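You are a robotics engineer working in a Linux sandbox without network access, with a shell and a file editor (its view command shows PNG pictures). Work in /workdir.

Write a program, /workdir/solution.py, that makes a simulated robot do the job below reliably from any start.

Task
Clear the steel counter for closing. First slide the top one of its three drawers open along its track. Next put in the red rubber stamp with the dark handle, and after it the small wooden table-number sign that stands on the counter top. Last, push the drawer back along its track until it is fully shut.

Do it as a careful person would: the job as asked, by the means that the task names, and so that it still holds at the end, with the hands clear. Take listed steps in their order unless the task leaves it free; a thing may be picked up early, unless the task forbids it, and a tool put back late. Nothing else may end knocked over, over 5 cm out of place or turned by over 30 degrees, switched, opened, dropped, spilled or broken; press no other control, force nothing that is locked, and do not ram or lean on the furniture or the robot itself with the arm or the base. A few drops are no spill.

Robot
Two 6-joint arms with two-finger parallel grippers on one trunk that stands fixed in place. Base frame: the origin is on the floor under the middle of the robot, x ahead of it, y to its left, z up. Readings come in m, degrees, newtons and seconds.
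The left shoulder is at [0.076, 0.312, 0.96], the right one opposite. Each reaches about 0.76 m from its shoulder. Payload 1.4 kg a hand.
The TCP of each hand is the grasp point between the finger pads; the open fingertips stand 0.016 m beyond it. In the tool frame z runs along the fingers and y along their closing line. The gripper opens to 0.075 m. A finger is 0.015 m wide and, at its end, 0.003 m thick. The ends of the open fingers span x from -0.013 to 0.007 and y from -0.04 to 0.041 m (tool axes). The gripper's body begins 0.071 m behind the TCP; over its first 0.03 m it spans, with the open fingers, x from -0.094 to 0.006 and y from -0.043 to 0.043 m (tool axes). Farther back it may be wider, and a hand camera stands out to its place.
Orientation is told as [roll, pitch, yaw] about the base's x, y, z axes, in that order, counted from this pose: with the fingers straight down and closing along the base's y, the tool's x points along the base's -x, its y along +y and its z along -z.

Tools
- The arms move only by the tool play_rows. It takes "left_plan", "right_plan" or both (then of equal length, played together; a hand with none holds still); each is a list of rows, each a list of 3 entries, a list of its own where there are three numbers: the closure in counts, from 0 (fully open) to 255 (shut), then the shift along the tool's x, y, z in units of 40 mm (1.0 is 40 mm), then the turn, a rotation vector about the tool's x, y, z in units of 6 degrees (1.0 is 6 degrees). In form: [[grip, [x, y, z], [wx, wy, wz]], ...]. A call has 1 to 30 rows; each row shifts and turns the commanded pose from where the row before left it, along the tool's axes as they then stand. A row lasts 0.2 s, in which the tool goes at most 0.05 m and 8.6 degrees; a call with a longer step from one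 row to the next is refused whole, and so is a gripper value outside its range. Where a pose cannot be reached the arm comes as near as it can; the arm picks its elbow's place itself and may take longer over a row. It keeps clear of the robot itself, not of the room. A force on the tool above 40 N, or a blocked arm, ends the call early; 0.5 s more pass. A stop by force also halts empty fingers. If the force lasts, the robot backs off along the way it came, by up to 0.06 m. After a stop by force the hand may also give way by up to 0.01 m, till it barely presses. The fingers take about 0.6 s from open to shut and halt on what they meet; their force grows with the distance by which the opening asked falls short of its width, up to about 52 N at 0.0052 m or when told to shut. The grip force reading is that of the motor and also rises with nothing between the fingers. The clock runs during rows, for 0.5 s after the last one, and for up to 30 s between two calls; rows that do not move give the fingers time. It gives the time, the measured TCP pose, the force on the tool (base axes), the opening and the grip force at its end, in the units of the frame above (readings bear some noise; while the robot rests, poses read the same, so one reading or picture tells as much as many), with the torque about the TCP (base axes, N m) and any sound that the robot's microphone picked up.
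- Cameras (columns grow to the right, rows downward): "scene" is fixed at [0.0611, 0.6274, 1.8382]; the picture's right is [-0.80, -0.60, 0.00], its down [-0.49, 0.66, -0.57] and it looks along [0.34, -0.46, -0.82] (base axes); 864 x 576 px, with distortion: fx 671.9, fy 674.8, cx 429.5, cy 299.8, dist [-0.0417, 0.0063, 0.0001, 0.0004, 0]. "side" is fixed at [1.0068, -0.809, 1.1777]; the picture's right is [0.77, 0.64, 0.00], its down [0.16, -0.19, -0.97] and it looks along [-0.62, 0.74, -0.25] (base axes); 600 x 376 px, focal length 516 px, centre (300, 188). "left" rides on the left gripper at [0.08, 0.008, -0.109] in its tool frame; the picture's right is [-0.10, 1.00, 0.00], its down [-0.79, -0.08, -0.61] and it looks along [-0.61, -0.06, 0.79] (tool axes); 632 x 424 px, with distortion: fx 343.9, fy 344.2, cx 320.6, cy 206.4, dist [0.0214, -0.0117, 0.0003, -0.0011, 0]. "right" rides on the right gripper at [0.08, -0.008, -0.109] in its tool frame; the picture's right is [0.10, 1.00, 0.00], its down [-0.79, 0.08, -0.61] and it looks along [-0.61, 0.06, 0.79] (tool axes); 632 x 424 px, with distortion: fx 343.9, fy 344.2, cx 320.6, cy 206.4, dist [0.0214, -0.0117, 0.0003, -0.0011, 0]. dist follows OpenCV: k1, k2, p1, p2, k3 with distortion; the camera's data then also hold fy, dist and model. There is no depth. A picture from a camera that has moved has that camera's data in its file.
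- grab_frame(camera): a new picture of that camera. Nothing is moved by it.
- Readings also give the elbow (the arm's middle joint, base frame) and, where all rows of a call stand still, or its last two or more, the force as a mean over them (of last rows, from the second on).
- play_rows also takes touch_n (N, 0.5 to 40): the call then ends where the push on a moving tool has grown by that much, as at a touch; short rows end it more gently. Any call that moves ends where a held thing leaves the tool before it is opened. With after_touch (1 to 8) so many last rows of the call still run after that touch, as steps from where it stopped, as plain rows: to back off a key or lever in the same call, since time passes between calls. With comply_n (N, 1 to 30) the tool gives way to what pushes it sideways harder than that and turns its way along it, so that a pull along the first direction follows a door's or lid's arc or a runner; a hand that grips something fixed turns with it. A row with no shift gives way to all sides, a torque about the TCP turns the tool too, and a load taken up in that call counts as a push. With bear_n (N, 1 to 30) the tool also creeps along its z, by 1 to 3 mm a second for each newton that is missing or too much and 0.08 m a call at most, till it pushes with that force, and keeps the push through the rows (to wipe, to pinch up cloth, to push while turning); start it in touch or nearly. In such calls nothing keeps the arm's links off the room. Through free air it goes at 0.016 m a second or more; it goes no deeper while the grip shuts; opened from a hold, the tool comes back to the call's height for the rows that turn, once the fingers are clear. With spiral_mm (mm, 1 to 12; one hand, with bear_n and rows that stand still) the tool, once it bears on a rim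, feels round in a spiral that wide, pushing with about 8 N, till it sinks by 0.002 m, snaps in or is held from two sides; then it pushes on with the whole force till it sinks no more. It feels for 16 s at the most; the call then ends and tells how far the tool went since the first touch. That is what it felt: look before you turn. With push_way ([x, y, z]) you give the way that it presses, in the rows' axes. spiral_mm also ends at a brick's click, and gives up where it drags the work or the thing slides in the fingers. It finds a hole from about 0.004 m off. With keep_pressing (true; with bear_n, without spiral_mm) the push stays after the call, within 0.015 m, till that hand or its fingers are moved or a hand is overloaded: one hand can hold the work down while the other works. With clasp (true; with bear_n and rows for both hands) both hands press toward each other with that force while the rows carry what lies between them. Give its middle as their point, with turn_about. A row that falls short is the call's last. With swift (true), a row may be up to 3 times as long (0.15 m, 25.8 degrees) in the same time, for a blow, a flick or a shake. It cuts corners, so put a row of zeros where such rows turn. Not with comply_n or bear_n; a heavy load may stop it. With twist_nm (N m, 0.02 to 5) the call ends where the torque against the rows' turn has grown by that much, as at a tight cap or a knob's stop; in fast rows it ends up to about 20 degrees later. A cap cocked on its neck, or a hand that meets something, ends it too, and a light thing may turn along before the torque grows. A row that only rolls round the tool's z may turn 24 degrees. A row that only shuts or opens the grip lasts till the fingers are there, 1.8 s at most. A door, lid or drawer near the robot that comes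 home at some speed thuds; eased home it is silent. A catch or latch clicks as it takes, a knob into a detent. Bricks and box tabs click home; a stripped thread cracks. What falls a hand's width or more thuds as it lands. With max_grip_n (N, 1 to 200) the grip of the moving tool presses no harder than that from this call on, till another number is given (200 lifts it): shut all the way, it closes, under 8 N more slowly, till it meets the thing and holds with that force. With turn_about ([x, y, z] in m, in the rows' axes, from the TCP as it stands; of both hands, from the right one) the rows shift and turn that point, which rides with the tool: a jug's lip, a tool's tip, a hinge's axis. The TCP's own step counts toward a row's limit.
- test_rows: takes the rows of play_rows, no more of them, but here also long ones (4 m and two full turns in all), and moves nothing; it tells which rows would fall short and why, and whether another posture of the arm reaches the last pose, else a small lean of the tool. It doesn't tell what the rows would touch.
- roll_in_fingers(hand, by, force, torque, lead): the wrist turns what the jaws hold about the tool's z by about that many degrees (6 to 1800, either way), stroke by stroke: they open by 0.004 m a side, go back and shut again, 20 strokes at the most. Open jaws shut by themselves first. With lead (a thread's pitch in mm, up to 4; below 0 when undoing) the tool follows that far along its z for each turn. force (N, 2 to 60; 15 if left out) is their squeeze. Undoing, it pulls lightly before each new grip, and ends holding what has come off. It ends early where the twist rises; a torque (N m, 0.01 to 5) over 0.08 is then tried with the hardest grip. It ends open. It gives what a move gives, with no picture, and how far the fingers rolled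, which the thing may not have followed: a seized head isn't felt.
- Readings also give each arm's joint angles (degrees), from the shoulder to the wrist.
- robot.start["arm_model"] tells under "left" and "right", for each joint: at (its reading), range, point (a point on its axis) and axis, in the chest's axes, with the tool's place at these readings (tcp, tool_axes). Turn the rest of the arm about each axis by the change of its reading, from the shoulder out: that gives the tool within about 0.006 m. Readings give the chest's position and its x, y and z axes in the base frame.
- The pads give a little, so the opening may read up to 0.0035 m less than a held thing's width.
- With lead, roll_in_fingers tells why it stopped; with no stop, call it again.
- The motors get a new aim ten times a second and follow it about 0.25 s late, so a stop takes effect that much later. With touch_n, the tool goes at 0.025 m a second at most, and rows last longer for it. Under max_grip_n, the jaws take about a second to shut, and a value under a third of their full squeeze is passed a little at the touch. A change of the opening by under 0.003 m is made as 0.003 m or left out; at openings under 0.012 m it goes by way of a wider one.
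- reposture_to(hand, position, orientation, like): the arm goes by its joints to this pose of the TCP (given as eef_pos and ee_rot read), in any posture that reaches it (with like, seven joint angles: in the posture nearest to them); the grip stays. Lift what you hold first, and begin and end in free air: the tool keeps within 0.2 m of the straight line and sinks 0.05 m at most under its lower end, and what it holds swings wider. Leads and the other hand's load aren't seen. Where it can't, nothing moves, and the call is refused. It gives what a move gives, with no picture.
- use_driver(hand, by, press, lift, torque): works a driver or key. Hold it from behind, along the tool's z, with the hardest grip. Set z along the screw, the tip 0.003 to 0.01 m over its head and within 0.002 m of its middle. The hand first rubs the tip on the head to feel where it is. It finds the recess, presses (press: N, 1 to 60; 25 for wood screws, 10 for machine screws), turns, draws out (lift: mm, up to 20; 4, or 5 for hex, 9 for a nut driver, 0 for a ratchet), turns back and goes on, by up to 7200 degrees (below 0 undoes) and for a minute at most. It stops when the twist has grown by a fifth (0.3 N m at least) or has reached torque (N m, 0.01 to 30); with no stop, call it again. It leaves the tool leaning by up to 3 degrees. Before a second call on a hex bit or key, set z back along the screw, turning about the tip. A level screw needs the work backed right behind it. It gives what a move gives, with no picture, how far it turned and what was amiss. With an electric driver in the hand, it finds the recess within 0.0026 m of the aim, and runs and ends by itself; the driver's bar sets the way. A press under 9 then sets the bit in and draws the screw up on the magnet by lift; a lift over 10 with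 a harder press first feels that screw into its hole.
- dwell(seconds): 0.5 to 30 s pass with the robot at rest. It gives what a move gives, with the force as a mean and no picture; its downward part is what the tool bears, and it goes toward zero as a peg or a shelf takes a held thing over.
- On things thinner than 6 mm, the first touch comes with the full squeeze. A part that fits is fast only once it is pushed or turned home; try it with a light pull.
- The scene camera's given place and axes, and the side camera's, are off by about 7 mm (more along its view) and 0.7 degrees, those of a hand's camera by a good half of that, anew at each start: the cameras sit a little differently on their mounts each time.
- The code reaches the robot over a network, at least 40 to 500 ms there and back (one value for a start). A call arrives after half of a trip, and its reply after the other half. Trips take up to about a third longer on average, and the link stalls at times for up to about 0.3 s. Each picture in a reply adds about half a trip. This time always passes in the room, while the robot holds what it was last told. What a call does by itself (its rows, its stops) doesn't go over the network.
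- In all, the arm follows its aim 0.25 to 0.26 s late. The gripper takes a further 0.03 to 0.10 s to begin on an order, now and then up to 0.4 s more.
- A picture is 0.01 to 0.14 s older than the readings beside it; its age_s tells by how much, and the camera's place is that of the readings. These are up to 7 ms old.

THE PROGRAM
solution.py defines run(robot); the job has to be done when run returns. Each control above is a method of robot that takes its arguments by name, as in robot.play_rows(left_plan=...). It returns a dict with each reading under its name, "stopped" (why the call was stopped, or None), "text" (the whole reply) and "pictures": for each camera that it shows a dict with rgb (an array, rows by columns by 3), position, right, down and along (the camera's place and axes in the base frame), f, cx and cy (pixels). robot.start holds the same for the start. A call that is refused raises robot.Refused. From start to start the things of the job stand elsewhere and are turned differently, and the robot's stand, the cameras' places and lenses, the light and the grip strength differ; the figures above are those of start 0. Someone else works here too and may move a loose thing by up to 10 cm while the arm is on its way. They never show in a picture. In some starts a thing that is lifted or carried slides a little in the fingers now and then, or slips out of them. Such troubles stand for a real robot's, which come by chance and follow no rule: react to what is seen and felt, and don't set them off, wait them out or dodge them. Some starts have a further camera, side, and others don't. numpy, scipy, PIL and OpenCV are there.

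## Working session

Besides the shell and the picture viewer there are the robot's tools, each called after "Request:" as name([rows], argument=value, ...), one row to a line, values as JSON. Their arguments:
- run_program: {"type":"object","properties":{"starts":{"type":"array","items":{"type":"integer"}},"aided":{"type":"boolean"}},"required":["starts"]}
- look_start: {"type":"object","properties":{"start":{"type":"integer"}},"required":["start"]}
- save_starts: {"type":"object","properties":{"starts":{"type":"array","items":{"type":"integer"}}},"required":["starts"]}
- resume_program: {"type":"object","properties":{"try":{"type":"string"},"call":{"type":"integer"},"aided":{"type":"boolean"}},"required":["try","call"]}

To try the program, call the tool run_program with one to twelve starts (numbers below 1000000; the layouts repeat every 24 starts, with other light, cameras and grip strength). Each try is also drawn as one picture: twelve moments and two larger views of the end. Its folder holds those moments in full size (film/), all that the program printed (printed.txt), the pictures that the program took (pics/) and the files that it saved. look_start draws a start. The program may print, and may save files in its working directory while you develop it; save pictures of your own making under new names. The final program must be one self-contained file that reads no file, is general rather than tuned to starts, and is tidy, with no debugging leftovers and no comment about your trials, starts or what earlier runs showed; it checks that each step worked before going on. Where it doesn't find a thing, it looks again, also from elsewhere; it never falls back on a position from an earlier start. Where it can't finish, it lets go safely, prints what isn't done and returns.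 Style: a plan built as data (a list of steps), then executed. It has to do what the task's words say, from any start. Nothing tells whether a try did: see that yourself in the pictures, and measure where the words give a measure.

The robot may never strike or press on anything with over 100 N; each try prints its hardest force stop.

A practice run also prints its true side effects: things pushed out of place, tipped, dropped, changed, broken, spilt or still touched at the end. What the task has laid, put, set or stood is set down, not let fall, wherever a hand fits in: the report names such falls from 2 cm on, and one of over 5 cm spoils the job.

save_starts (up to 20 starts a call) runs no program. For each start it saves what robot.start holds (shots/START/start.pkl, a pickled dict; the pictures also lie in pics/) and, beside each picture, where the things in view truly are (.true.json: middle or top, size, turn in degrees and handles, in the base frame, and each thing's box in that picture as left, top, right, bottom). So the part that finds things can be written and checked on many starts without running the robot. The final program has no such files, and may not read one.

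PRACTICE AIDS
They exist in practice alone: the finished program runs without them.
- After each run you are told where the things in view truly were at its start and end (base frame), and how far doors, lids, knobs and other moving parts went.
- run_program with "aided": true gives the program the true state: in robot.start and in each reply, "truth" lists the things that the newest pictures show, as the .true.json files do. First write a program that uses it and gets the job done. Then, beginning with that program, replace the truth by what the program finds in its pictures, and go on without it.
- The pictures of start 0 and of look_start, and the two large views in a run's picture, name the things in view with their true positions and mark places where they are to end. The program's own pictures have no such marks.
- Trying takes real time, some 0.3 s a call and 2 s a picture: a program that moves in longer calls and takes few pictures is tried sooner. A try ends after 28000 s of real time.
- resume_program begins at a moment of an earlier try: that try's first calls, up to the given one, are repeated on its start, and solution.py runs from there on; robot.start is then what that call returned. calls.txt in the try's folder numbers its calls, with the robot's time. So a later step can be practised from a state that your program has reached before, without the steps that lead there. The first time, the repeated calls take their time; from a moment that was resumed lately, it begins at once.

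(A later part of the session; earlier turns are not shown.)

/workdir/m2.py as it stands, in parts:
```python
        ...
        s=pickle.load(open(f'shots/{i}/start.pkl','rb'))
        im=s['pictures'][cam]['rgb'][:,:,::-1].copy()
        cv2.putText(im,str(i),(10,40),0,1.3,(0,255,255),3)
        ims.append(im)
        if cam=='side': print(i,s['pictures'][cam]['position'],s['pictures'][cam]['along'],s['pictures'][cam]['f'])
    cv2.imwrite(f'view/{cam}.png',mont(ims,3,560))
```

View /workdir/view/side.png

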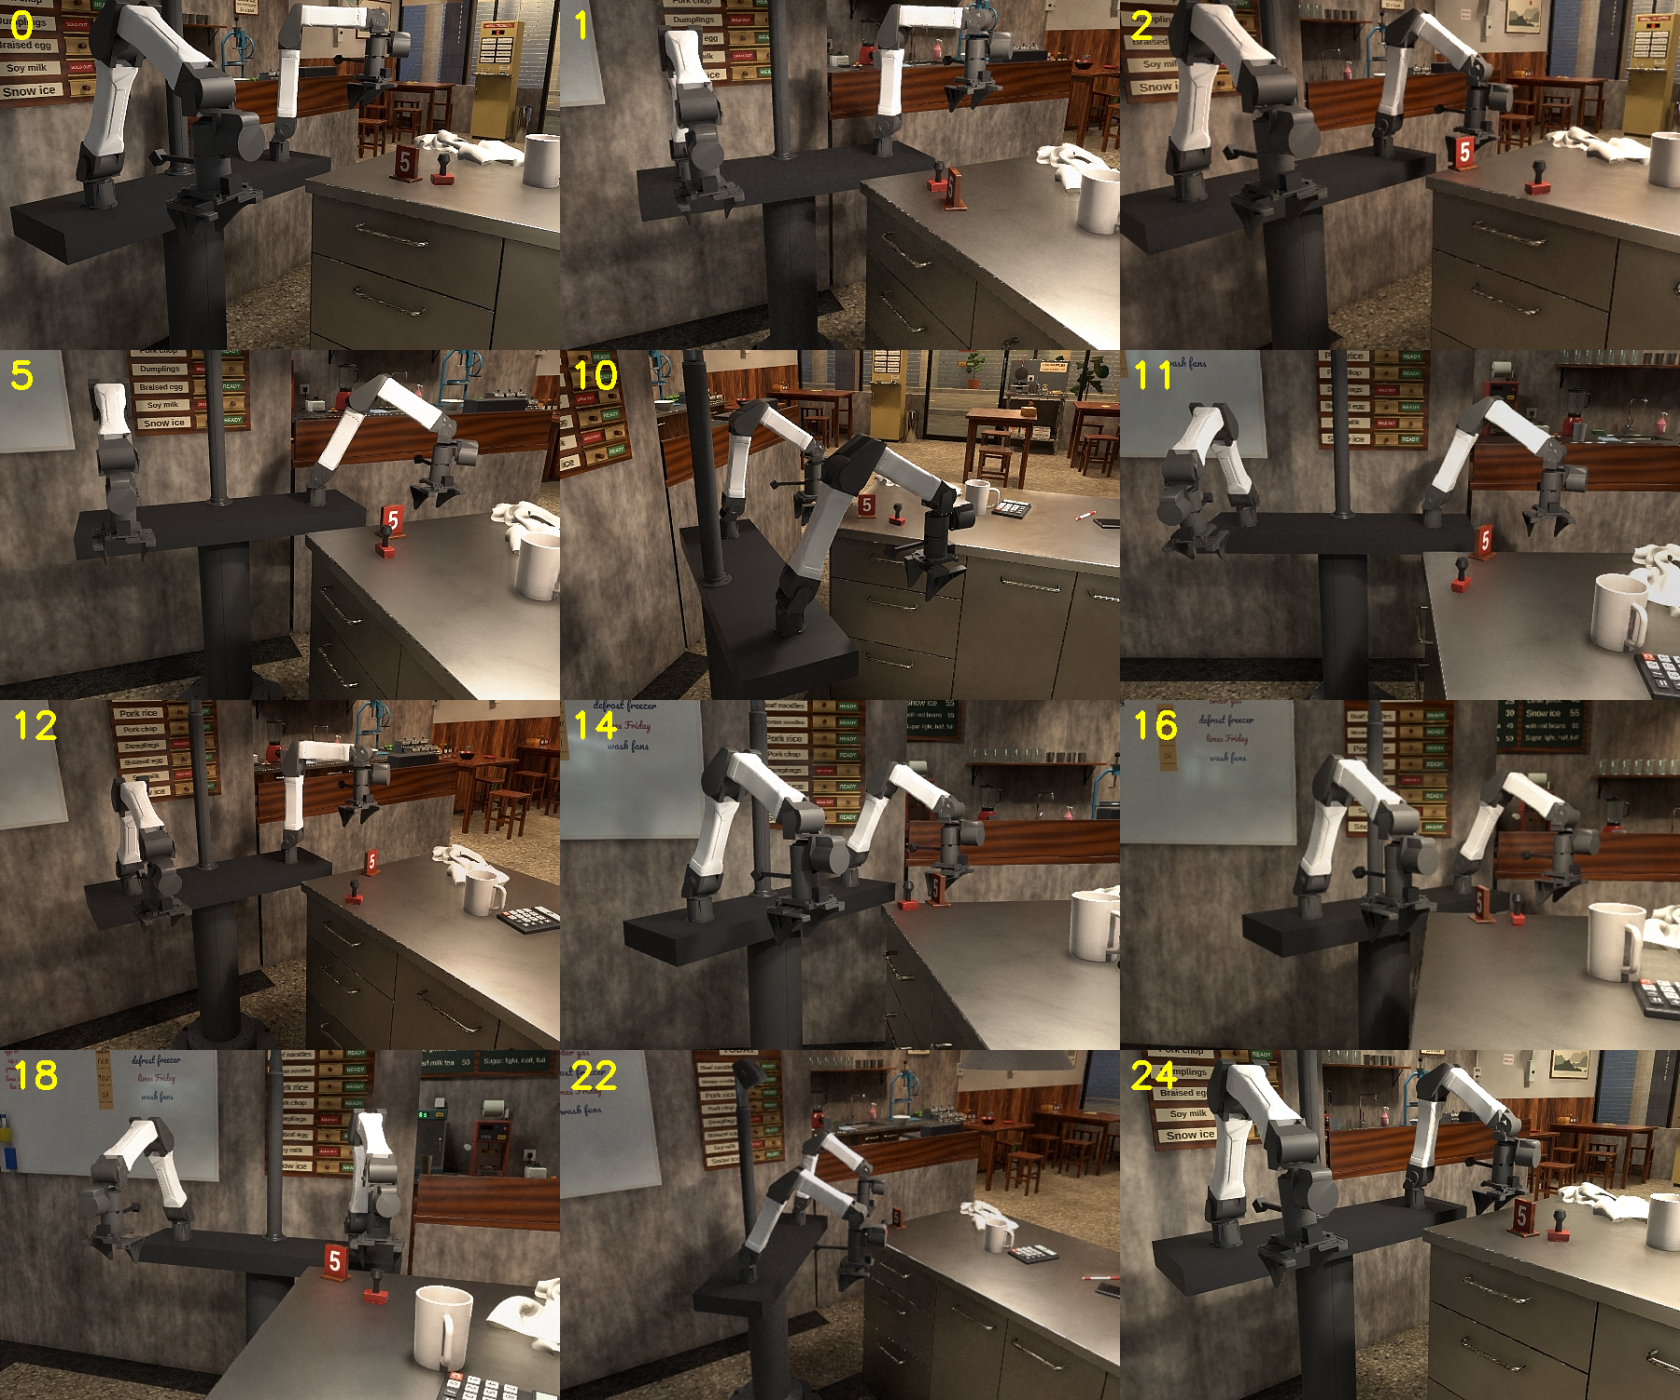

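View /workdir/view/right.png

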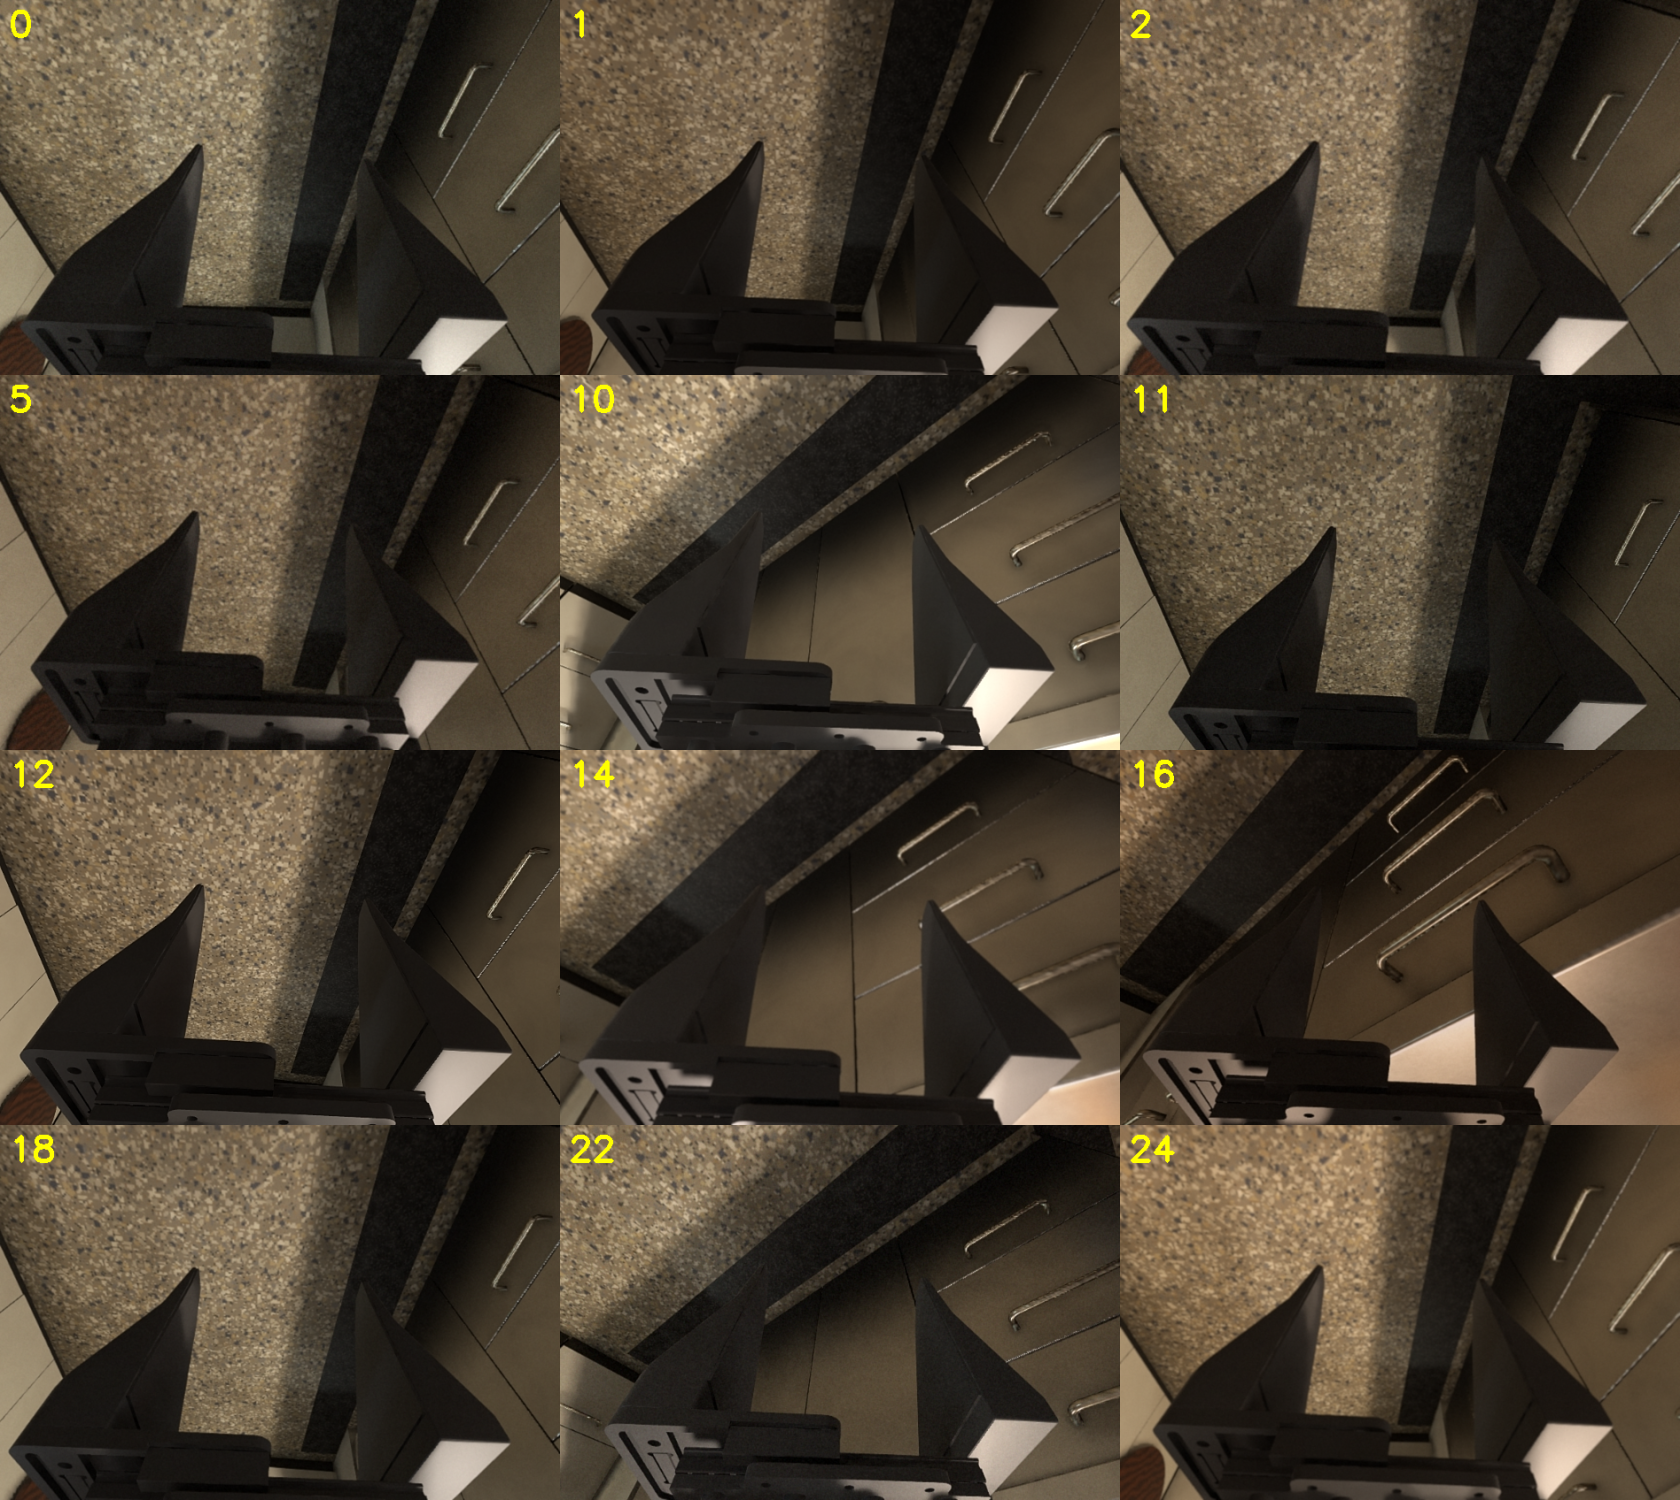

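```bash
cd /workdir; cat > dev.py <<'E'
import pickle, json, glob, numpy as np, cv2
def load(i):
    s=pickle.load(open(f'/workdir/shots/{i}/start.pkl','rb'))
    th={}
    for f in glob.glob(f'/workdir/shots/{i}/pics/*.true.json'):
        for t in json.load(open(f))['things']:
            th.setdefault(t['name'],t)
    return s,th
def cframe(th):
    d=th['top counter drawer']; a=np.array(d['axis'],float); a/=np.linalg.norm(a)
    v=-a; u=np.array([v[1],-v[0],0]); o=np.array(d['handles'][0],float)-a*d['now']; o[2]=0
    return o,np.stack([u,v,[0,0,1]],1)
def proj(p,X):
    R=np.stack([p['right'],p['down'],p['along']]); c=(X-p['position'])@R.T
    z=c[...,2]; x=c[...,0]/z; y=c[...,1]/z
    k1,k2,p1,p2,k3=p.get('dist',np.zeros(5)); r=x*x+y*y; g=1+r*(k1+r*(k2+r*k3))
    xd=x*g+2*p1*x*y+p2*(r+2*x*x); yd=y*g+p1*(r+2*y*y)+2*p2*x*y
    u=p['f']*xd+p['cx']; v=p.get('fy',p['f'])*yd+p['cy']
    bad=(z<=0.01)|(r>3)
    return np.where(bad,-1e4,u),np.where(bad,-1e4,v)
def warp(p,X):
    u,v=proj(p,X); h,w=p['rgb'].shape[:2]
    return cv2.remap(p['rgb'],u.astype('f4'),v.astype('f4'),cv2.INTER_LINEAR),(u>0)&(u<w-1)&(v>0)&(v<h-1)
E
cat > geo1.py <<'E'
from dev import *
res=0.001
us=np.arange(-0.4,0.6,res)
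def grid(im,xs,ys,step=0.05):
    for k,x in enumerate(xs):
        if abs(x/step-round(x/step))<1e-3:
            cv2.line(im,(k,0),(k,8),(0,255,255),1); cv2.putText(im,f'{x:.2f}',(k-14,20),0,0.33,(0,255,255),1)
    for k,y in enumerate(ys):
        if abs(y/step-round(y/step))<1e-3:
            cv2.line(im,(0,k),(8,k),(0,255,255),1); cv2.putText(im,f'{y:.2f}',(10,k+4),0,0.33,(0,255,255),1)
    return im
outs=[]
for mode in ('top','front'):
    st=[]
    ys=np.arange(0.8,-0.1,-res) if mode=='top' else np.arange(0.95,0.05,-res)
    U,Y=np.meshgrid(us,ys)
    P=np.stack([U,Y,0*U+0.88],-1) if mode=='top' else np.stack([U,0*U+0.03,Y],-1)
    for i in range(40):
        s,th=load(i); o,R=cframe(th)
        for cam in (('scene',) if mode=='top' else ('scene','side')):
            p=s['pictures'][cam]
            if mode=='front' and ((p['position']-o)@R)[1]>-0.6: continue
            im,ok=warp(p,P@R.T+o); im=im.astype('f2'); im[~ok]=np.nan; st.append(im)
    st=np.stack(st); m=np.concatenate([np.nanmedian(st[:,k:k+100].astype('f4'),0) for k in range(0,st.shape[1],100)]); m=np.nan_to_num(m)
    m=(255*(m/255)**0.7).astype('u1')[:,:,::-1].copy()
    outs.append(grid(m,us,ys))
cv2.imwrite('view/geo.png',np.hstack(outs))
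E
python3 geo1.py 2>/dev/null
```

```text
(no output)
```

View /workdir/view/geo.png

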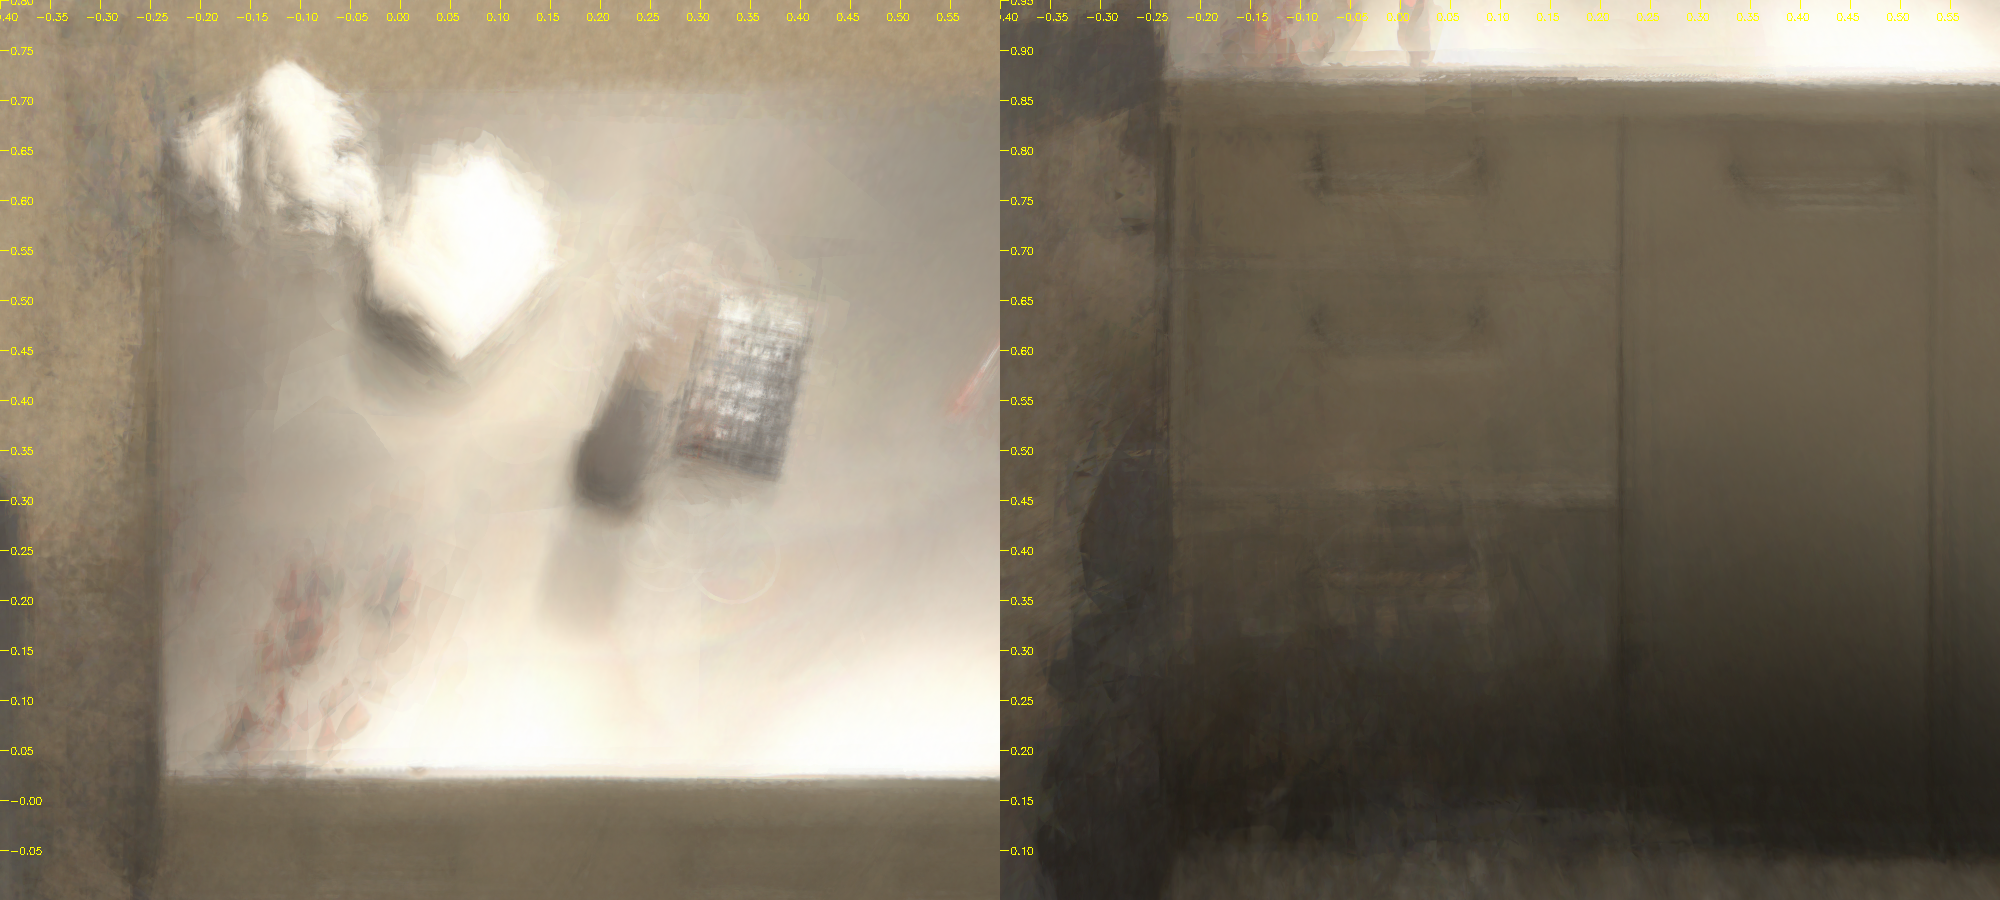

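```bash
cd /workdir; cat > kin.py <<'E'
import numpy as np
from scipy.spatial.transform import Rotation as Rot
DOWN=np.diag([-1.,1.,-1.])
def unit(v):
    v=np.asarray(v,float); return v/np.linalg.norm(v)
def rotm(v): return Rot.from_rotvec(v).as_matrix()
def rotv(R): return Rot.from_matrix(R).as_rotvec()
def from_rpy(r): return Rot.from_euler('xyz',r,degrees=True).as_matrix()@DOWN
def to_rpy(R): return Rot.from_matrix(R@DOWN).as_euler('xyz',degrees=True)
def skew(a): return np.array([[0,-a[2],a[1]],[a[2],0,-a[0]],[-a[1],a[0],0]])
class Arm:
    J=[0,1,3,4,5,6]
    def __init__(s,start,hand):
        m=start['arm_model'][hand]; c=np.array(start['chest position'])
        s.at=np.radians(m['at'])[s.J]; s.lim=np.radians(m['range'])[s.J]
        s.pt=np.array(m['point'])[s.J]+c; s.ax=np.array([unit(m['axis'][j]) for j in s.J])
        s.tcp=np.array(m['tcp'])+c; s.R=from_rpy(start[hand+'_ee_rot'])
        s.K=[skew(a) for a in s.ax]; s.K2=[k@k for k in s.K]
    def fk(s,q):
        R=np.eye(3); t=np.zeros(3); P=np.empty((6,3)); A=np.empty((6,3))
        for j in range(6):
            P[j]=R@s.pt[j]+t; A[j]=R@s.ax[j]; d=q[j]-s.at[j]
            R=R@(np.eye(3)+np.sin(d)*s.K[j]+(1-np.cos(d))*s.K2[j]); t=P[j]-R@s.pt[j]
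        return R@s.tcp+t,R@s.R,P,A
    def ik(s,p,R,q,n=60):
        q=q.copy()
        for _ in range(n):
            a,B,P,A=s.fk(q); e=np.r_[p-a,0.2*rotv(R@B.T)]
            if e@e<1e-8: break
            J=np.vstack([np.cross(A,a-P).T,0.2*A.T])
            d=J.T@np.linalg.solve(J@J.T+1e-5*np.eye(6),e); d*=min(1,0.4/np.abs(d).max())
            q=np.clip(q+d,s.lim[:,0],s.lim[:,1])
        return q,np.linalg.norm(e)
def frame(z,x):
    z=unit(z); x=unit(x-z*(z@x)); return np.stack([x,np.cross(z,x),z],1)
E
cat > k1.py <<'E'
from kin import *; from dev import *
np.set_printoptions(precision=3,suppress=True,linewidth=200)
s,th=load(0); A={h:Arm(s,h) for h in('left','right')}
for h in A: print(h,A[h].fk(np.radians([0,0,90,0,90,0])))
s2,_=load(5); print(A['left'].fk(np.radians(s2['left_joint angles'])[Arm.J])[:2],s2['left_eef_pos'],s2['left_ee_rot'])
print(np.array(s['arm_model']['left']['tool_axes']),A['left'].R)
rng=np.random.default_rng(0)
def best(arm,p,R):
    out=None
    for k in range(6):
        q0=np.radians([0,30,90,30,90,0])+ (rng.uniform(-1,1,6)*[.8,.5,.5,1,1,1.8] if k else 0)
        q,e=arm.ik(p,R,q0,40)
        if e<1e-3:
            m=np.degrees(min((q-arm.lim[:,0]).min(),(arm.lim[:,1]-q).min()))
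            if out is None or m>out[0]: out=(m,q)
    return out
for i in (0,2,11,12,10,14,16):
    s,th=load(i); o,C=cframe(th)
    print('start',i,o)
    for h in A:
      for flip in (1,-1):
        line=f'  {h:5s} flip {flip:2d} '
        for tilt in (15,30,45,60):
            line+=f' | t{tilt} '
            for az in (0,20,40):
                t=np.radians(tilt); a=np.radians(az)
                z=C@np.array([np.sin(a)*np.cos(t),np.cos(a)*np.cos(t),-np.sin(t)]); R=frame(z,flip*C[:,0])
                ms=[best(A[h],o+[0,0,.795]-C[:,1]*d-C[:,0]*0.03,R) for d in (-0.01,0.14,0.28)]
                line+=' %3d'%(min(m[0] for m in ms)) if all(ms) else '   -'
        print(line)
E
python3 k1.py
```

```text
left (array([0.565, 0.3  , 1.24 ]), array([[-0.001, -0.001,  1.   ],
       [-0.   ,  1.   ,  0.001],
       [-1.   , -0.   , -0.001]]), array([[0.06 , 0.3  , 0.919],
       [0.08 , 0.3  , 0.96 ],
       [0.08 , 0.3  , 1.224],
       [0.325, 0.3  , 1.284],
       [0.399, 0.3  , 1.323],
       [0.434, 0.3  , 1.284]]), array([[ 0.,  0., -1.],
       [ 0.,  1.,  0.],
       [ 0.,  1., -0.],
       [ 0.,  1.,  0.],
       [ 0., -0.,  1.],
       [-1., -0.,  0.]]))
right (array([ 0.565, -0.3  ,  1.24 ]), array([[-0.,  0.,  1.],
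       [ 0.,  1., -0.],
       [-1.,  0., -0.]]), array([[ 0.06 , -0.3  ,  0.919],
       [ 0.08 , -0.3  ,  0.96 ],
       [ 0.08 , -0.3  ,  1.224],
       [ 0.325, -0.3  ,  1.284],
       [ 0.399, -0.3  ,  1.324],
       [ 0.434, -0.3  ,  1.284]]), array([[ 0.,  0.,  1.],
       [ 0.,  1.,  0.],
       [ 0.,  1.,  0.],
       [ 0.,  1., -0.],
       [-0.,  0., -1.],
       [ 1., -0., -0.]]))
(array([0.241, 0.601, 0.887]), array([[-1.   , -0.002, -0.005],
       [-0.002,  1.   ,  0.015],
       [ 0.005,  0.015, -1.   ]])) [0.2415, 0.6015, 0.8876] [0.8, 0.2, 0.2]
[[-1.    -0.005  0.001]
 [-0.005  1.     0.011]
 [-0.001  0.011 -1.   ]] [[-1.    -0.005 -0.002]
 [-0.005  1.     0.012]
 [ 0.002  0.012 -1.   ]]
start 0 [0.551 0.083 0.   ]
  left  flip  1  | t15    -   -   - | t30    -   -   - | t45    -   -   - | t60    -   -   -
  left  flip -1  | t15    -   -   - | t30    -   -   - | t45    -   -   - | t60    -   -   -
  right flip  1  | t15    -   -   - | t30    -   -   - | t45    -   -   - | t60    -   -   -
  right flip -1  | t15    -  17  24 | t30   20  31  43 | t45    -  45  55 | t60    -   -  39
start 2 [0.601 0.133 0.   ]
  left  flip  1  | t15    -   -   - | t30    -   -   - | t45    -   -   - | t60    -   -   -
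  left  flip -1  | t15    -   -   - | t30    -   -   - | t45    -   -   - | t60    -   -   -
  right flip  1  | t15    -   -   2 | t30    -   -   - | t45    -   -   - | t60    -   -   -
  right flip -1  | t15    -  21  35 | t30    -  33  48 | t45    -   -  24 | t60    -   -   -
start 11 [0.601 0.233 0.   ]
  left  flip  1  | t15    -   -   - | t30    -   -   - | t45    -   -   - | t60    -   -   -
  left  flip -1  | t15    -   -   - | t30    -   -   - | t45    -   -   - | t60    -   -   -
  right flip  1  | t15    -   2   8 | t30    -   -   - | t45    -   -   - | t60    -   -   -
  right flip -1  | t15    -   -  26 | t30    -   -   - | t45    -   -   - | t60    -   -   -
start 12 [0.551 0.183 0.   ]
  left  flip  1  | t15    -   -   - | t30    -   -   - | t45    -   -   - | t60    -   -   -
  left  flip -1  | t15    -   -   - | t30    -   -   - | t45    -   -   - | t60    -   -   -
  right flip  1  | t15    -   -   6 | t30    -   -   - | t45    -   -   - | t60    -   -   -
  right flip -1  | t15    -  26  24 | t30    -  37  50 | t45    -   -  35 | t60    -   -   -
start 10 [0.519 0.023 0.   ]
  left  flip  1  | t15    -   -   - | t30    -   -   - | t45    -   -   - | t60    -   -   -
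  left  flip -1  | t15    -   -  13 | t30    -   -  28 | t45    -   -  37 | t60    -   -  27
  right flip  1  | t15    -   -   - | t30    -   -  10 | t45    0   3  13 | t60   12  14  20
  right flip -1  | t15    -   -   - | t30    2   -   - | t45    8   3   5 | t60   20  17  18
start 14 [ 0.519 -0.119  0.   ]
  left  flip  1  | t15    -   -   - | t30    -   -   - | t45    -   -   - | t60    -   -   -
  left  flip -1  | t15    -   -   - | t30    -   -   - | t45    -   -   - | t60    -   -   -
  right flip  1  | t15    -   -   - | t30    -   -   - | t45    -   -   - | t60    -   -   -
  right flip -1  | t15    0   -   - | t30   21   2   - | t45   22   8   - | t60   26  18  13
start 16 [ 0.448 -0.26   0.   ]
  left  flip  1  | t15    -   -   - | t30    -   -   - | t45    -   -   - | t60    -   -   -
  left  flip -1  | t15    -   -   - | t30    -   -   - | t45    -   -   - | t60    -   -   -
  right flip  1  | t15    -   -   - | t30    -   -   - | t45    -   -   - | t60    -   -   -
  right flip -1  | t15   13   -   - | t30   28  14   0 | t45   34  19   8 | t60   37  28  21
```

```bash
cd /workdir; cat > rec.py <<'E'
import pickle
class Rec:
    def __init__(s,robot):
        s.r=robot; s.log=[('start',{},robot.start)]; s.start=robot.start; s.Refused=robot.Refused
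    def __getattr__(s,n):
        f=getattr(s.r,n)
        def g(**k):
            o=f(**k); s.log.append((n,k,o)); return o
        return g
    def save(s): pickle.dump(s.log,open('log.pkl','wb'))
E
cat > ex1.py <<'E'
np.set_printoptions(precision=4,suppress=True,linewidth=200)
def run(robot):
    r=Rec(robot)
    try: go(r)
    finally: r.save()
def go(robot):
    s=robot.start
    th={t['name']:t for t in s['truth']} if isinstance(s['truth'],list) else {t['name']:t for t in s['truth']['things']}
    d=th['top counter drawer']; v=-unit(d['axis']); u=np.array([v[1],-v[0],0]); C=np.stack([u,v,[0,0,1]],1); H=np.array(d['handles'][0])
    cmd={h:(np.array(s[h+'_eef_pos']),from_rpy(s[h+'_ee_rot'])) for h in('left','right')}
    def move(h,p,R,g=0,step=0.03,**k):
        p0,R0=cmd[h]; w=rotv(R0.T@R); n=int(max(1,np.ceil(np.linalg.norm(p-p0)/step),np.ceil(np.degrees(np.linalg.norm(w))/7)))
        rows=[]
        for i in range(n):
            Ri=R0@rotm(w*i/n); rows.append([g,list(Ri.T@(p-p0)/n/0.04),list(np.degrees(w)/n/6)])
        for a in range(0,n,30): o=robot.play_rows(**{h+'_plan':rows[a:a+30]},**k)
        cmd[h]=(p,R)
        print(h,'err',np.array(o[h+'_eef_pos'])-p,np.degrees(rotv(from_rpy(o[h+'_ee_rot'])@R.T)),'F',o[h+'_ft_force'],o[h+'_opening'],o[h+'_grasp_force'],o['stopped'],list(o['pictures']),o['time'])
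        return o
    def hp(t,a):
        t=np.radians(t); a=np.radians(a)
        return frame(C@np.array([np.sin(a)*np.cos(t),np.cos(a)*np.cos(t),-np.sin(t)]),-u)
    o=move('right',*cmd['right']); print(o['text']); print(o.keys())
    move('right',*cmd['right'])
    print(robot.test_rows(right_plan=[[0,[0,0,1],[0,0,0]]])['text'])
    R=hp(30,20)
    for dist in (0.28,0.18,0.10,0.05):
        move('right',H-R[:,2]*dist,R); robot.grab_frame(camera='right')
    for k in range(3): move('right',*cmd['right'])
    move('right',H,R,step=0.01); robot.grab_frame(camera='right'); robot.grab_frame(camera='side')
    o=move('right',H,R,255); o=move('right',H,R,255); robot.grab_frame(camera='right')
    for k in range(1,5):
        o=move('right',H-v*0.07*k,R,255,step=0.015); print(o['truth'])
    print(o['text'])
    for c in('scene','side','right'): robot.grab_frame(camera=c)
    move('right',*cmd['right']); move('right',*cmd['right'])
    move('right',cmd['right'][0]-R[:,2]*0.06,R); robot.grab_frame(camera='right')
    move('left',np.array([0.30,0.35,1.08]),DOWN); robot.grab_frame(camera='left')
    Rl=rotm([0,-np.radians(15),0])@DOWN
    move('left',np.array([0.45,0.27,1.05]),Rl); robot.grab_frame(camera='left')
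    move('left',np.array([0.52,0.27,1.0]),Rl); robot.grab_frame(camera='left')
    Rl=rotm([0,0,-0.7])@rotm([0,-np.radians(15),0])@DOWN
    move('left',np.array([0.40,0.10,1.05]),Rl); robot.grab_frame(camera='left')
    move('left',np.array([0.45,-0.01,0.92]),Rl); robot.grab_frame(camera='left')
    for c in('scene','side'): robot.grab_frame(camera=c)
E
cat kin.py rec.py ex1.py > solution.py
```

```text
(no output)
```

Request:
run_program(starts=[1], aided=true)

```text
start 1: the program ran to its end; ended at 37 s after 43 calls; force stops 0; side effects: none; picture: runs/003_start1/film.png
truly, at the start (base frame, m): top counter drawer middle [0.551, 0.343, 0.744], slid to 0.0 (shut 0.0, open 0.46); paid stamp middle [0.455, 0.244, 0.916], turned -100.0 degrees; table number middle [0.555, 0.216, 0.921], turned 160.0 degrees; dish cloth middle [0.422, 0.697, 0.897], its own corners [[0.524, 0.687, 0.891], [0.406, 0.666, 0.881], [0.311, 0.737, 0.881], [0.523, 0.757, 0.881]], 34% lying open; dish cloth middle [0.6, 0.611, 0.898], its own corners [[0.645, 0.714, 0.881], [0.601, 0.642, 0.881], [0.609, 0.571, 0.881], [0.69, 0.599, 0.881]], 27% lying open
truly, at the end (base frame, m): top counter drawer middle [0.551, 0.077, 0.744], slid to 0.2659 (shut 0.0, open 0.46); paid stamp middle [0.455, 0.244, 0.916], turned -100.0 degrees; inside of the top counter drawer top [0.551, 0.155, 0.713], turned -180.0 degrees; table number middle [0.555, 0.216, 0.921], turned 160.0 degrees; ballpoint pen middle [0.447, -0.1, 0.718], turned 1.0 degrees; till roll middle [0.583, -0.074, 0.741], turned -3.0 degrees; ballpoint pen middle [0.445, -0.069, 0.718], turned -2.0 degrees; ballpoint pen middle [0.445, -0.007, 0.718], turned 2.0 degrees; till roll middle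 [0.663, -0.076, 0.741], turned 9.0 degrees; ballpoint pen middle [0.445, -0.035, 0.718], turned 0.0 degrees; till roll middle [0.582, 0.08, 0.741], turned 13.0 degrees; till roll middle [0.581, 0.003, 0.741], turned -10.0 degrees; till roll middle [0.666, 0.001, 0.741], turned 4.0 degrees; till roll middle [0.664, 0.08, 0.741], turned -6.0 degrees; middle counter drawer middle [0.551, 0.337, 0.544], slid to 0.0 (shut 0.0, open 0.46)
truly, parts that move: top counter drawer slides from 0 (shut) to 460 (open) mm: 0 at the start, 0 to 265.9 on the way, 265.9 at the end; middle counter drawer slides from 0 (shut) to 460 (open) mm: 0 at the start, 0 to 0 on the way, 0 at the end; calculator one key slides from 0 (shut) to 2 (open) mm: -0 at the start, -0 to -0 on the way, -0 at the end
now': 0.2659, 'shut_open': [0.0, 0.46]}, {'name': 'paid stamp', 'centre': [0.455, 0.244, 0.916], 'size': [0.048, 0.03, 0.072], 'yaw': -100.0, 'tilt': 0, 'foot_top_z': [0.88, 0.952]}, {'name': 'table number', 'centre': [0.555, 0.216, 0.921], 'size': [0.064, 0.05, 0.083], 'yaw': 160.0, 'tilt': 0, 'foot_top_z': [0.88, 0.963]}, {'name': 'dish cloth', 'centre': [0.422, 0.697, 0.897], 'corners': [[0.365, 0.642, 0.909], [0.526, 0.653, 0.894], [0.523, 0.757, 0.881], [0.3, 0.736, 0.89]], 'top_z': 0.937, 'own_corners': [[0.524, 0.687, 0.891], [0.406, 0.666, 0.881], [0.311, 0.737, 0.881], [0.523, 0.757, 0.881]], 'lies_open': 0.34}, {'name': 'dish cloth', 'centre': [0.6, 0.611, 0.898], 'corners': [[0.606, 0.503, 0.895], [0.701, 0.594, 0.896], [0.645, 0.714, 0.881], [0.506, 0.582, 0.881]], 'top_z': 0.936, 'own_corners': [[0.645, 0.714, 0.881], [0.601, 0.642, 0.881], [0.609, 0.571, 0.881], [0.69, 0.599, 0.881]], 'lies_open': 0.27}]
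time: 22.7
left_eef_pos: [0.2368, 0.4626, 1.0343]
left_ee_rot: [0.4, 0.0, 0.3]
left_ft_force: [-0.3, 0.8, 0.6]
left_wrist_torque: [0.0, -0.04, 0.01]
left_opening: 0.075
left_grasp_force: 0.1
left_joint angles: [-36.2, 1.4, 0.0, 90.8, 87.6, 90.3, -35.9]
left_elbow: [0.081, 0.3161, 1.2239]
right_eef_pos: [0.553, -0.1886, 0.7975]
right_ee_rot: [59.1, -7.8, -16.0]
right_ft_force: [3.1, 4.3, -0.9]
right_wrist_torque: [0.12, 0.51, -0.24]
right_opening: 0.0105
right_grasp_force: 58.9
right_joint angles: [-4.1, 58.7, 0.0, 79.5, 16.1, 34.3, 21.3]
right_elbow: [0.305, -0.3169, 1.097]
right joints allow a turn about the tool's z of: [100.0, -140.0]
chest position: [0.0001, 0.0, 0.9601]
chest axes: [[1.0, 0.0, -0.0002], [0.0, 1.0, -0.0001], [0.0002, 0.0001, 1.0]]
right err [0.0015 0.0095 0.0014] [-0.1885  1.5255 -1.3839] F [0.2, -0.5, 0.3] 0.075 0.0 None [] 25.0
right err [0.0015 0.0095 0.0014] [-0.1885  1.5255 -1.3839] F [-0.7, 0.3, -0.7] 0.075 0.0 None [] 25.9
right err [-0.004   0.0021 -0.0099] [-0.1155  1.086  -0.1568] F [-3.5, 2.8, -1.1] 0.075 0.1 None [] 27.1
left err [-0.0589  0.106  -0.0454] [0.2998 0.1005 0.1997] F [0.0, 1.3, 0.6] 0.075 0.0 None [] 28.2
left err [-0.0602  0.1081 -0.0444] [0.3865 0.1    0.1032] F [-3.1, 0.1, -0.3] 0.075 0.1 None [] 30.3
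left err [-0.0616  0.1084 -0.0434] [ 0.  -0.1  0. ] F [-7.8, -1.4, -3.6] 0.075 0.1 None [] 31.7
left err [-0.0552  0.1069 -0.0462] [ 0.5187 -0.4337  0.5882] F [3.6, 0.0, 0.8] 0.075 0.0 None [] 34.2
left err [-0.0671  0.1254 -0.0269] [3.1335 0.1274 1.3855] F [-9.1, 6.3, 9.2] 0.075 0.0 None [] 36.3
```

```bash
cd /workdir; ls runs/003_start1 runs/003_start1/pics | head -70 | tr '\n' ' '; grep -v "^\[{" runs/003_start1/printed.txt | cut -c1-260 | head -48; cat runs/003_start1/calls.txt | cut -c1-200| tail -22
```

```text
runs/003_start1: calls.txt film film.png log.pkl pics printed.txt solution.py  runs/003_start1/pics: 000_left.json 000_left.png 000_right.json 000_right.png 000_scene.json 000_scene.png 000_side.json 000_side.png 005_right.json 005_right.png 008_right.json 008_right.png 010_right.json 010_right.png 012_right.json 012_right.png 018_right.json 018_right.png 019_side.json 019_side.png 022_right.json 022_right.png 028_scene.json 028_scene.png 029_side.json 029_side.png 030_right.json 030_right.png 034_right.json 034_right.png 037_left.json 037_left.png 039_left.json 039_left.png 041_left.json 041_left.png 044_left.json 044_left.png 046_left.json 046_left.png 047_scene.json 047_scene.png 048_side.json 048_side.png right err [0.     0.0002 0.    ] [0. 0. 0.] F [-1.2, -0.2, -0.5] 0.075 0.1 None [] 0.8
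time: 0.8
left_eef_pos: [0.2368, 0.4626, 1.0343]
left_ee_rot: [0.4, 0.0, 0.3]
left_ft_force: [1.0, 0.0, -0.6]
left_mean force: [0.11, 0.3, 0.01]
left_wrist_torque: [0.01, 0.02, 0.01]
left_opening: 0.075
left_grasp_force: 0.0
left_joint angles: [-36.2, 1.4, 0.0, 90.8, 87.6, 90.3, -35.9]
left_elbow: [0.081, 0.3161, 1.2239]
right_eef_pos: [0.397, -0.2991, 0.8844]
right_ee_rot: [-0.3, 0.0, 0.6]
right_ft_force: [-1.2, -0.2, -0.5]
right_mean force: [0.07, 0.05, -0.01]
right_wrist_torque: [0.02, 0.02, -0.02]
right_opening: 0.075
right_grasp_force: 0.1
right_joint angles: [0.3, 26.8, 0.0, 93.3, 59.9, 90.3, -0.3]
right_elbow: [0.1991, -0.2991, 1.196]
right joints allow a turn about the tool's z of: [120.0, -120.0]
chest position: [-0.0, 0.0, 0.9601]
chest axes: [[1.0, 0.0, 0.0], [0.0, 1.0, 0.0], [0.0, 0.0, 1.0]]
dict_keys(['stopped', 'text', 'time', 'left_eef_pos', 'left_ee_rot', 'left_ft_force', 'left_mean force', 'left_wrist_torque', 'left_opening', 'left_grasp_force', 'left_joint angles', 'left_elbow', 'right_eef_pos', 'right_ee_rot', 'right_ft_force', 'right_mean 
right err [0.     0.0002 0.    ] [0. 0. 0.] F [0.4, 0.4, -0.7] 0.075 0.1 None [] 1.7
every row is in reach
right err [ 0.0009 -0.0031 -0.0047] [-0.371   0.1202 -0.4602] F [6.7, -0.6, -1.9] 0.075 0.1 None [] 4.3
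right err [-0.0006 -0.0021  0.0025] [0.2272 0.0646 0.2325] F [-9.5, -0.7, 0.6] 0.075 0.0 None [] 5.9
right err [-0.0016 -0.002   0.0034] [0.2272 0.0646 0.2325] F [-8.4, -2.5, 1.8] 0.075 0.1 None [] 7.4
right err [-0.0016 -0.0007  0.0033] [0.1315 0.0898 0.3171] F [-6.7, -2.5, 2.2] 0.075 0.2 None [] 8.7
right err [-0.0017 -0.0005  0.0035] [0.1315 0.0898 0.3171] F [-4.6, -2.9, 1.2] 0.075 0.1 None [] 9.8
right err [-0.0017 -0.0005  0.0035] [0.1315 0.0898 0.3171] F [-3.9, -1.7, 1.8] 0.075 0.0 None [] 10.6
right err [-0.0017 -0.0004  0.0035] [0.1315 0.0898 0.3171] F [-4.6, -2.5, 2.2] 0.075 0.1 None [] 11.4
right err [ 0.0012 -0.0015  0.0064] [ 0.4307 -0.713   0.1978] F [-6.9, -4.2, 2.7] 0.075 0.1 None [] 13.3
right err [ 0.0017 -0.0009  0.0061] [ 0.6307  0.781  -1.0394] F [-3.5, -1.5, 2.2] 0.0107 58.7 None [] 15.0
right err [ 0.0017 -0.0009  0.0061] [ 0.6307  0.781  -1.0394] F [-3.8, -1.7, 1.6] 0.0107 59.5 None [] 15.8
right err [0.004  0.0101 0.0049] [ 1.451   0.7567 -1.5237] F [2.5, 5.8, -0.5] 0.0107 59.1 None [] 17.7
right err [0.0039 0.0099 0.004 ] [ 1.0945  0.9626 -1.2826] F [6.2, 4.8, 0.4] 0.0105 58.4 None [] 19.4
right err [0.0033 0.0106 0.0029] [ 1.2692  1.2263 -1.1705] F [5.4, 4.1, -0.3] 0.0105 58.6 None [] 21.0
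right err [0.002  0.0084 0.0025] [-0.1739  1.2097 -1.271 ] F [3.1, 4.3, -0.9] 0.0105 58.9 None [] 22.7
time: 22.7
left_eef_pos: [0.2368, 0.4626, 1.0343]
left_ee_rot: [0.4, 0.0, 0.3]
left_ft_force: [-0.3, 0.8, 0.6]
left_wrist_torque: [0.0, -0.04, 0.01]
left_opening: 0.075
left_grasp_force: 0.1
left_joint angles: [-36.2, 1.4, 0.0, 90.8, 87.6, 90.3, -35.9]
22 19.4 s play_rows
23 21.0 s play_rows
24 22.7 s play_rows
25 22.8 s grab_frame
26 23.1 s grab_frame
27 23.3 s grab_frame
28 25.0 s play_rows
29 25.9 s play_rows
30 27.1 s play_rows
31 27.3 s grab_frame
32 28.2 s play_rows
33 28.3 s grab_frame
34 30.3 s play_rows
35 30.4 s grab_frame
36 31.7 s play_rows
37 31.9 s grab_frame
38 34.2 s play_rows
39 34.4 s grab_frame
40 36.3 s play_rows
41 36.4 s grab_frame
42 36.7 s grab_frame
43 36.9 s grab_frame
```

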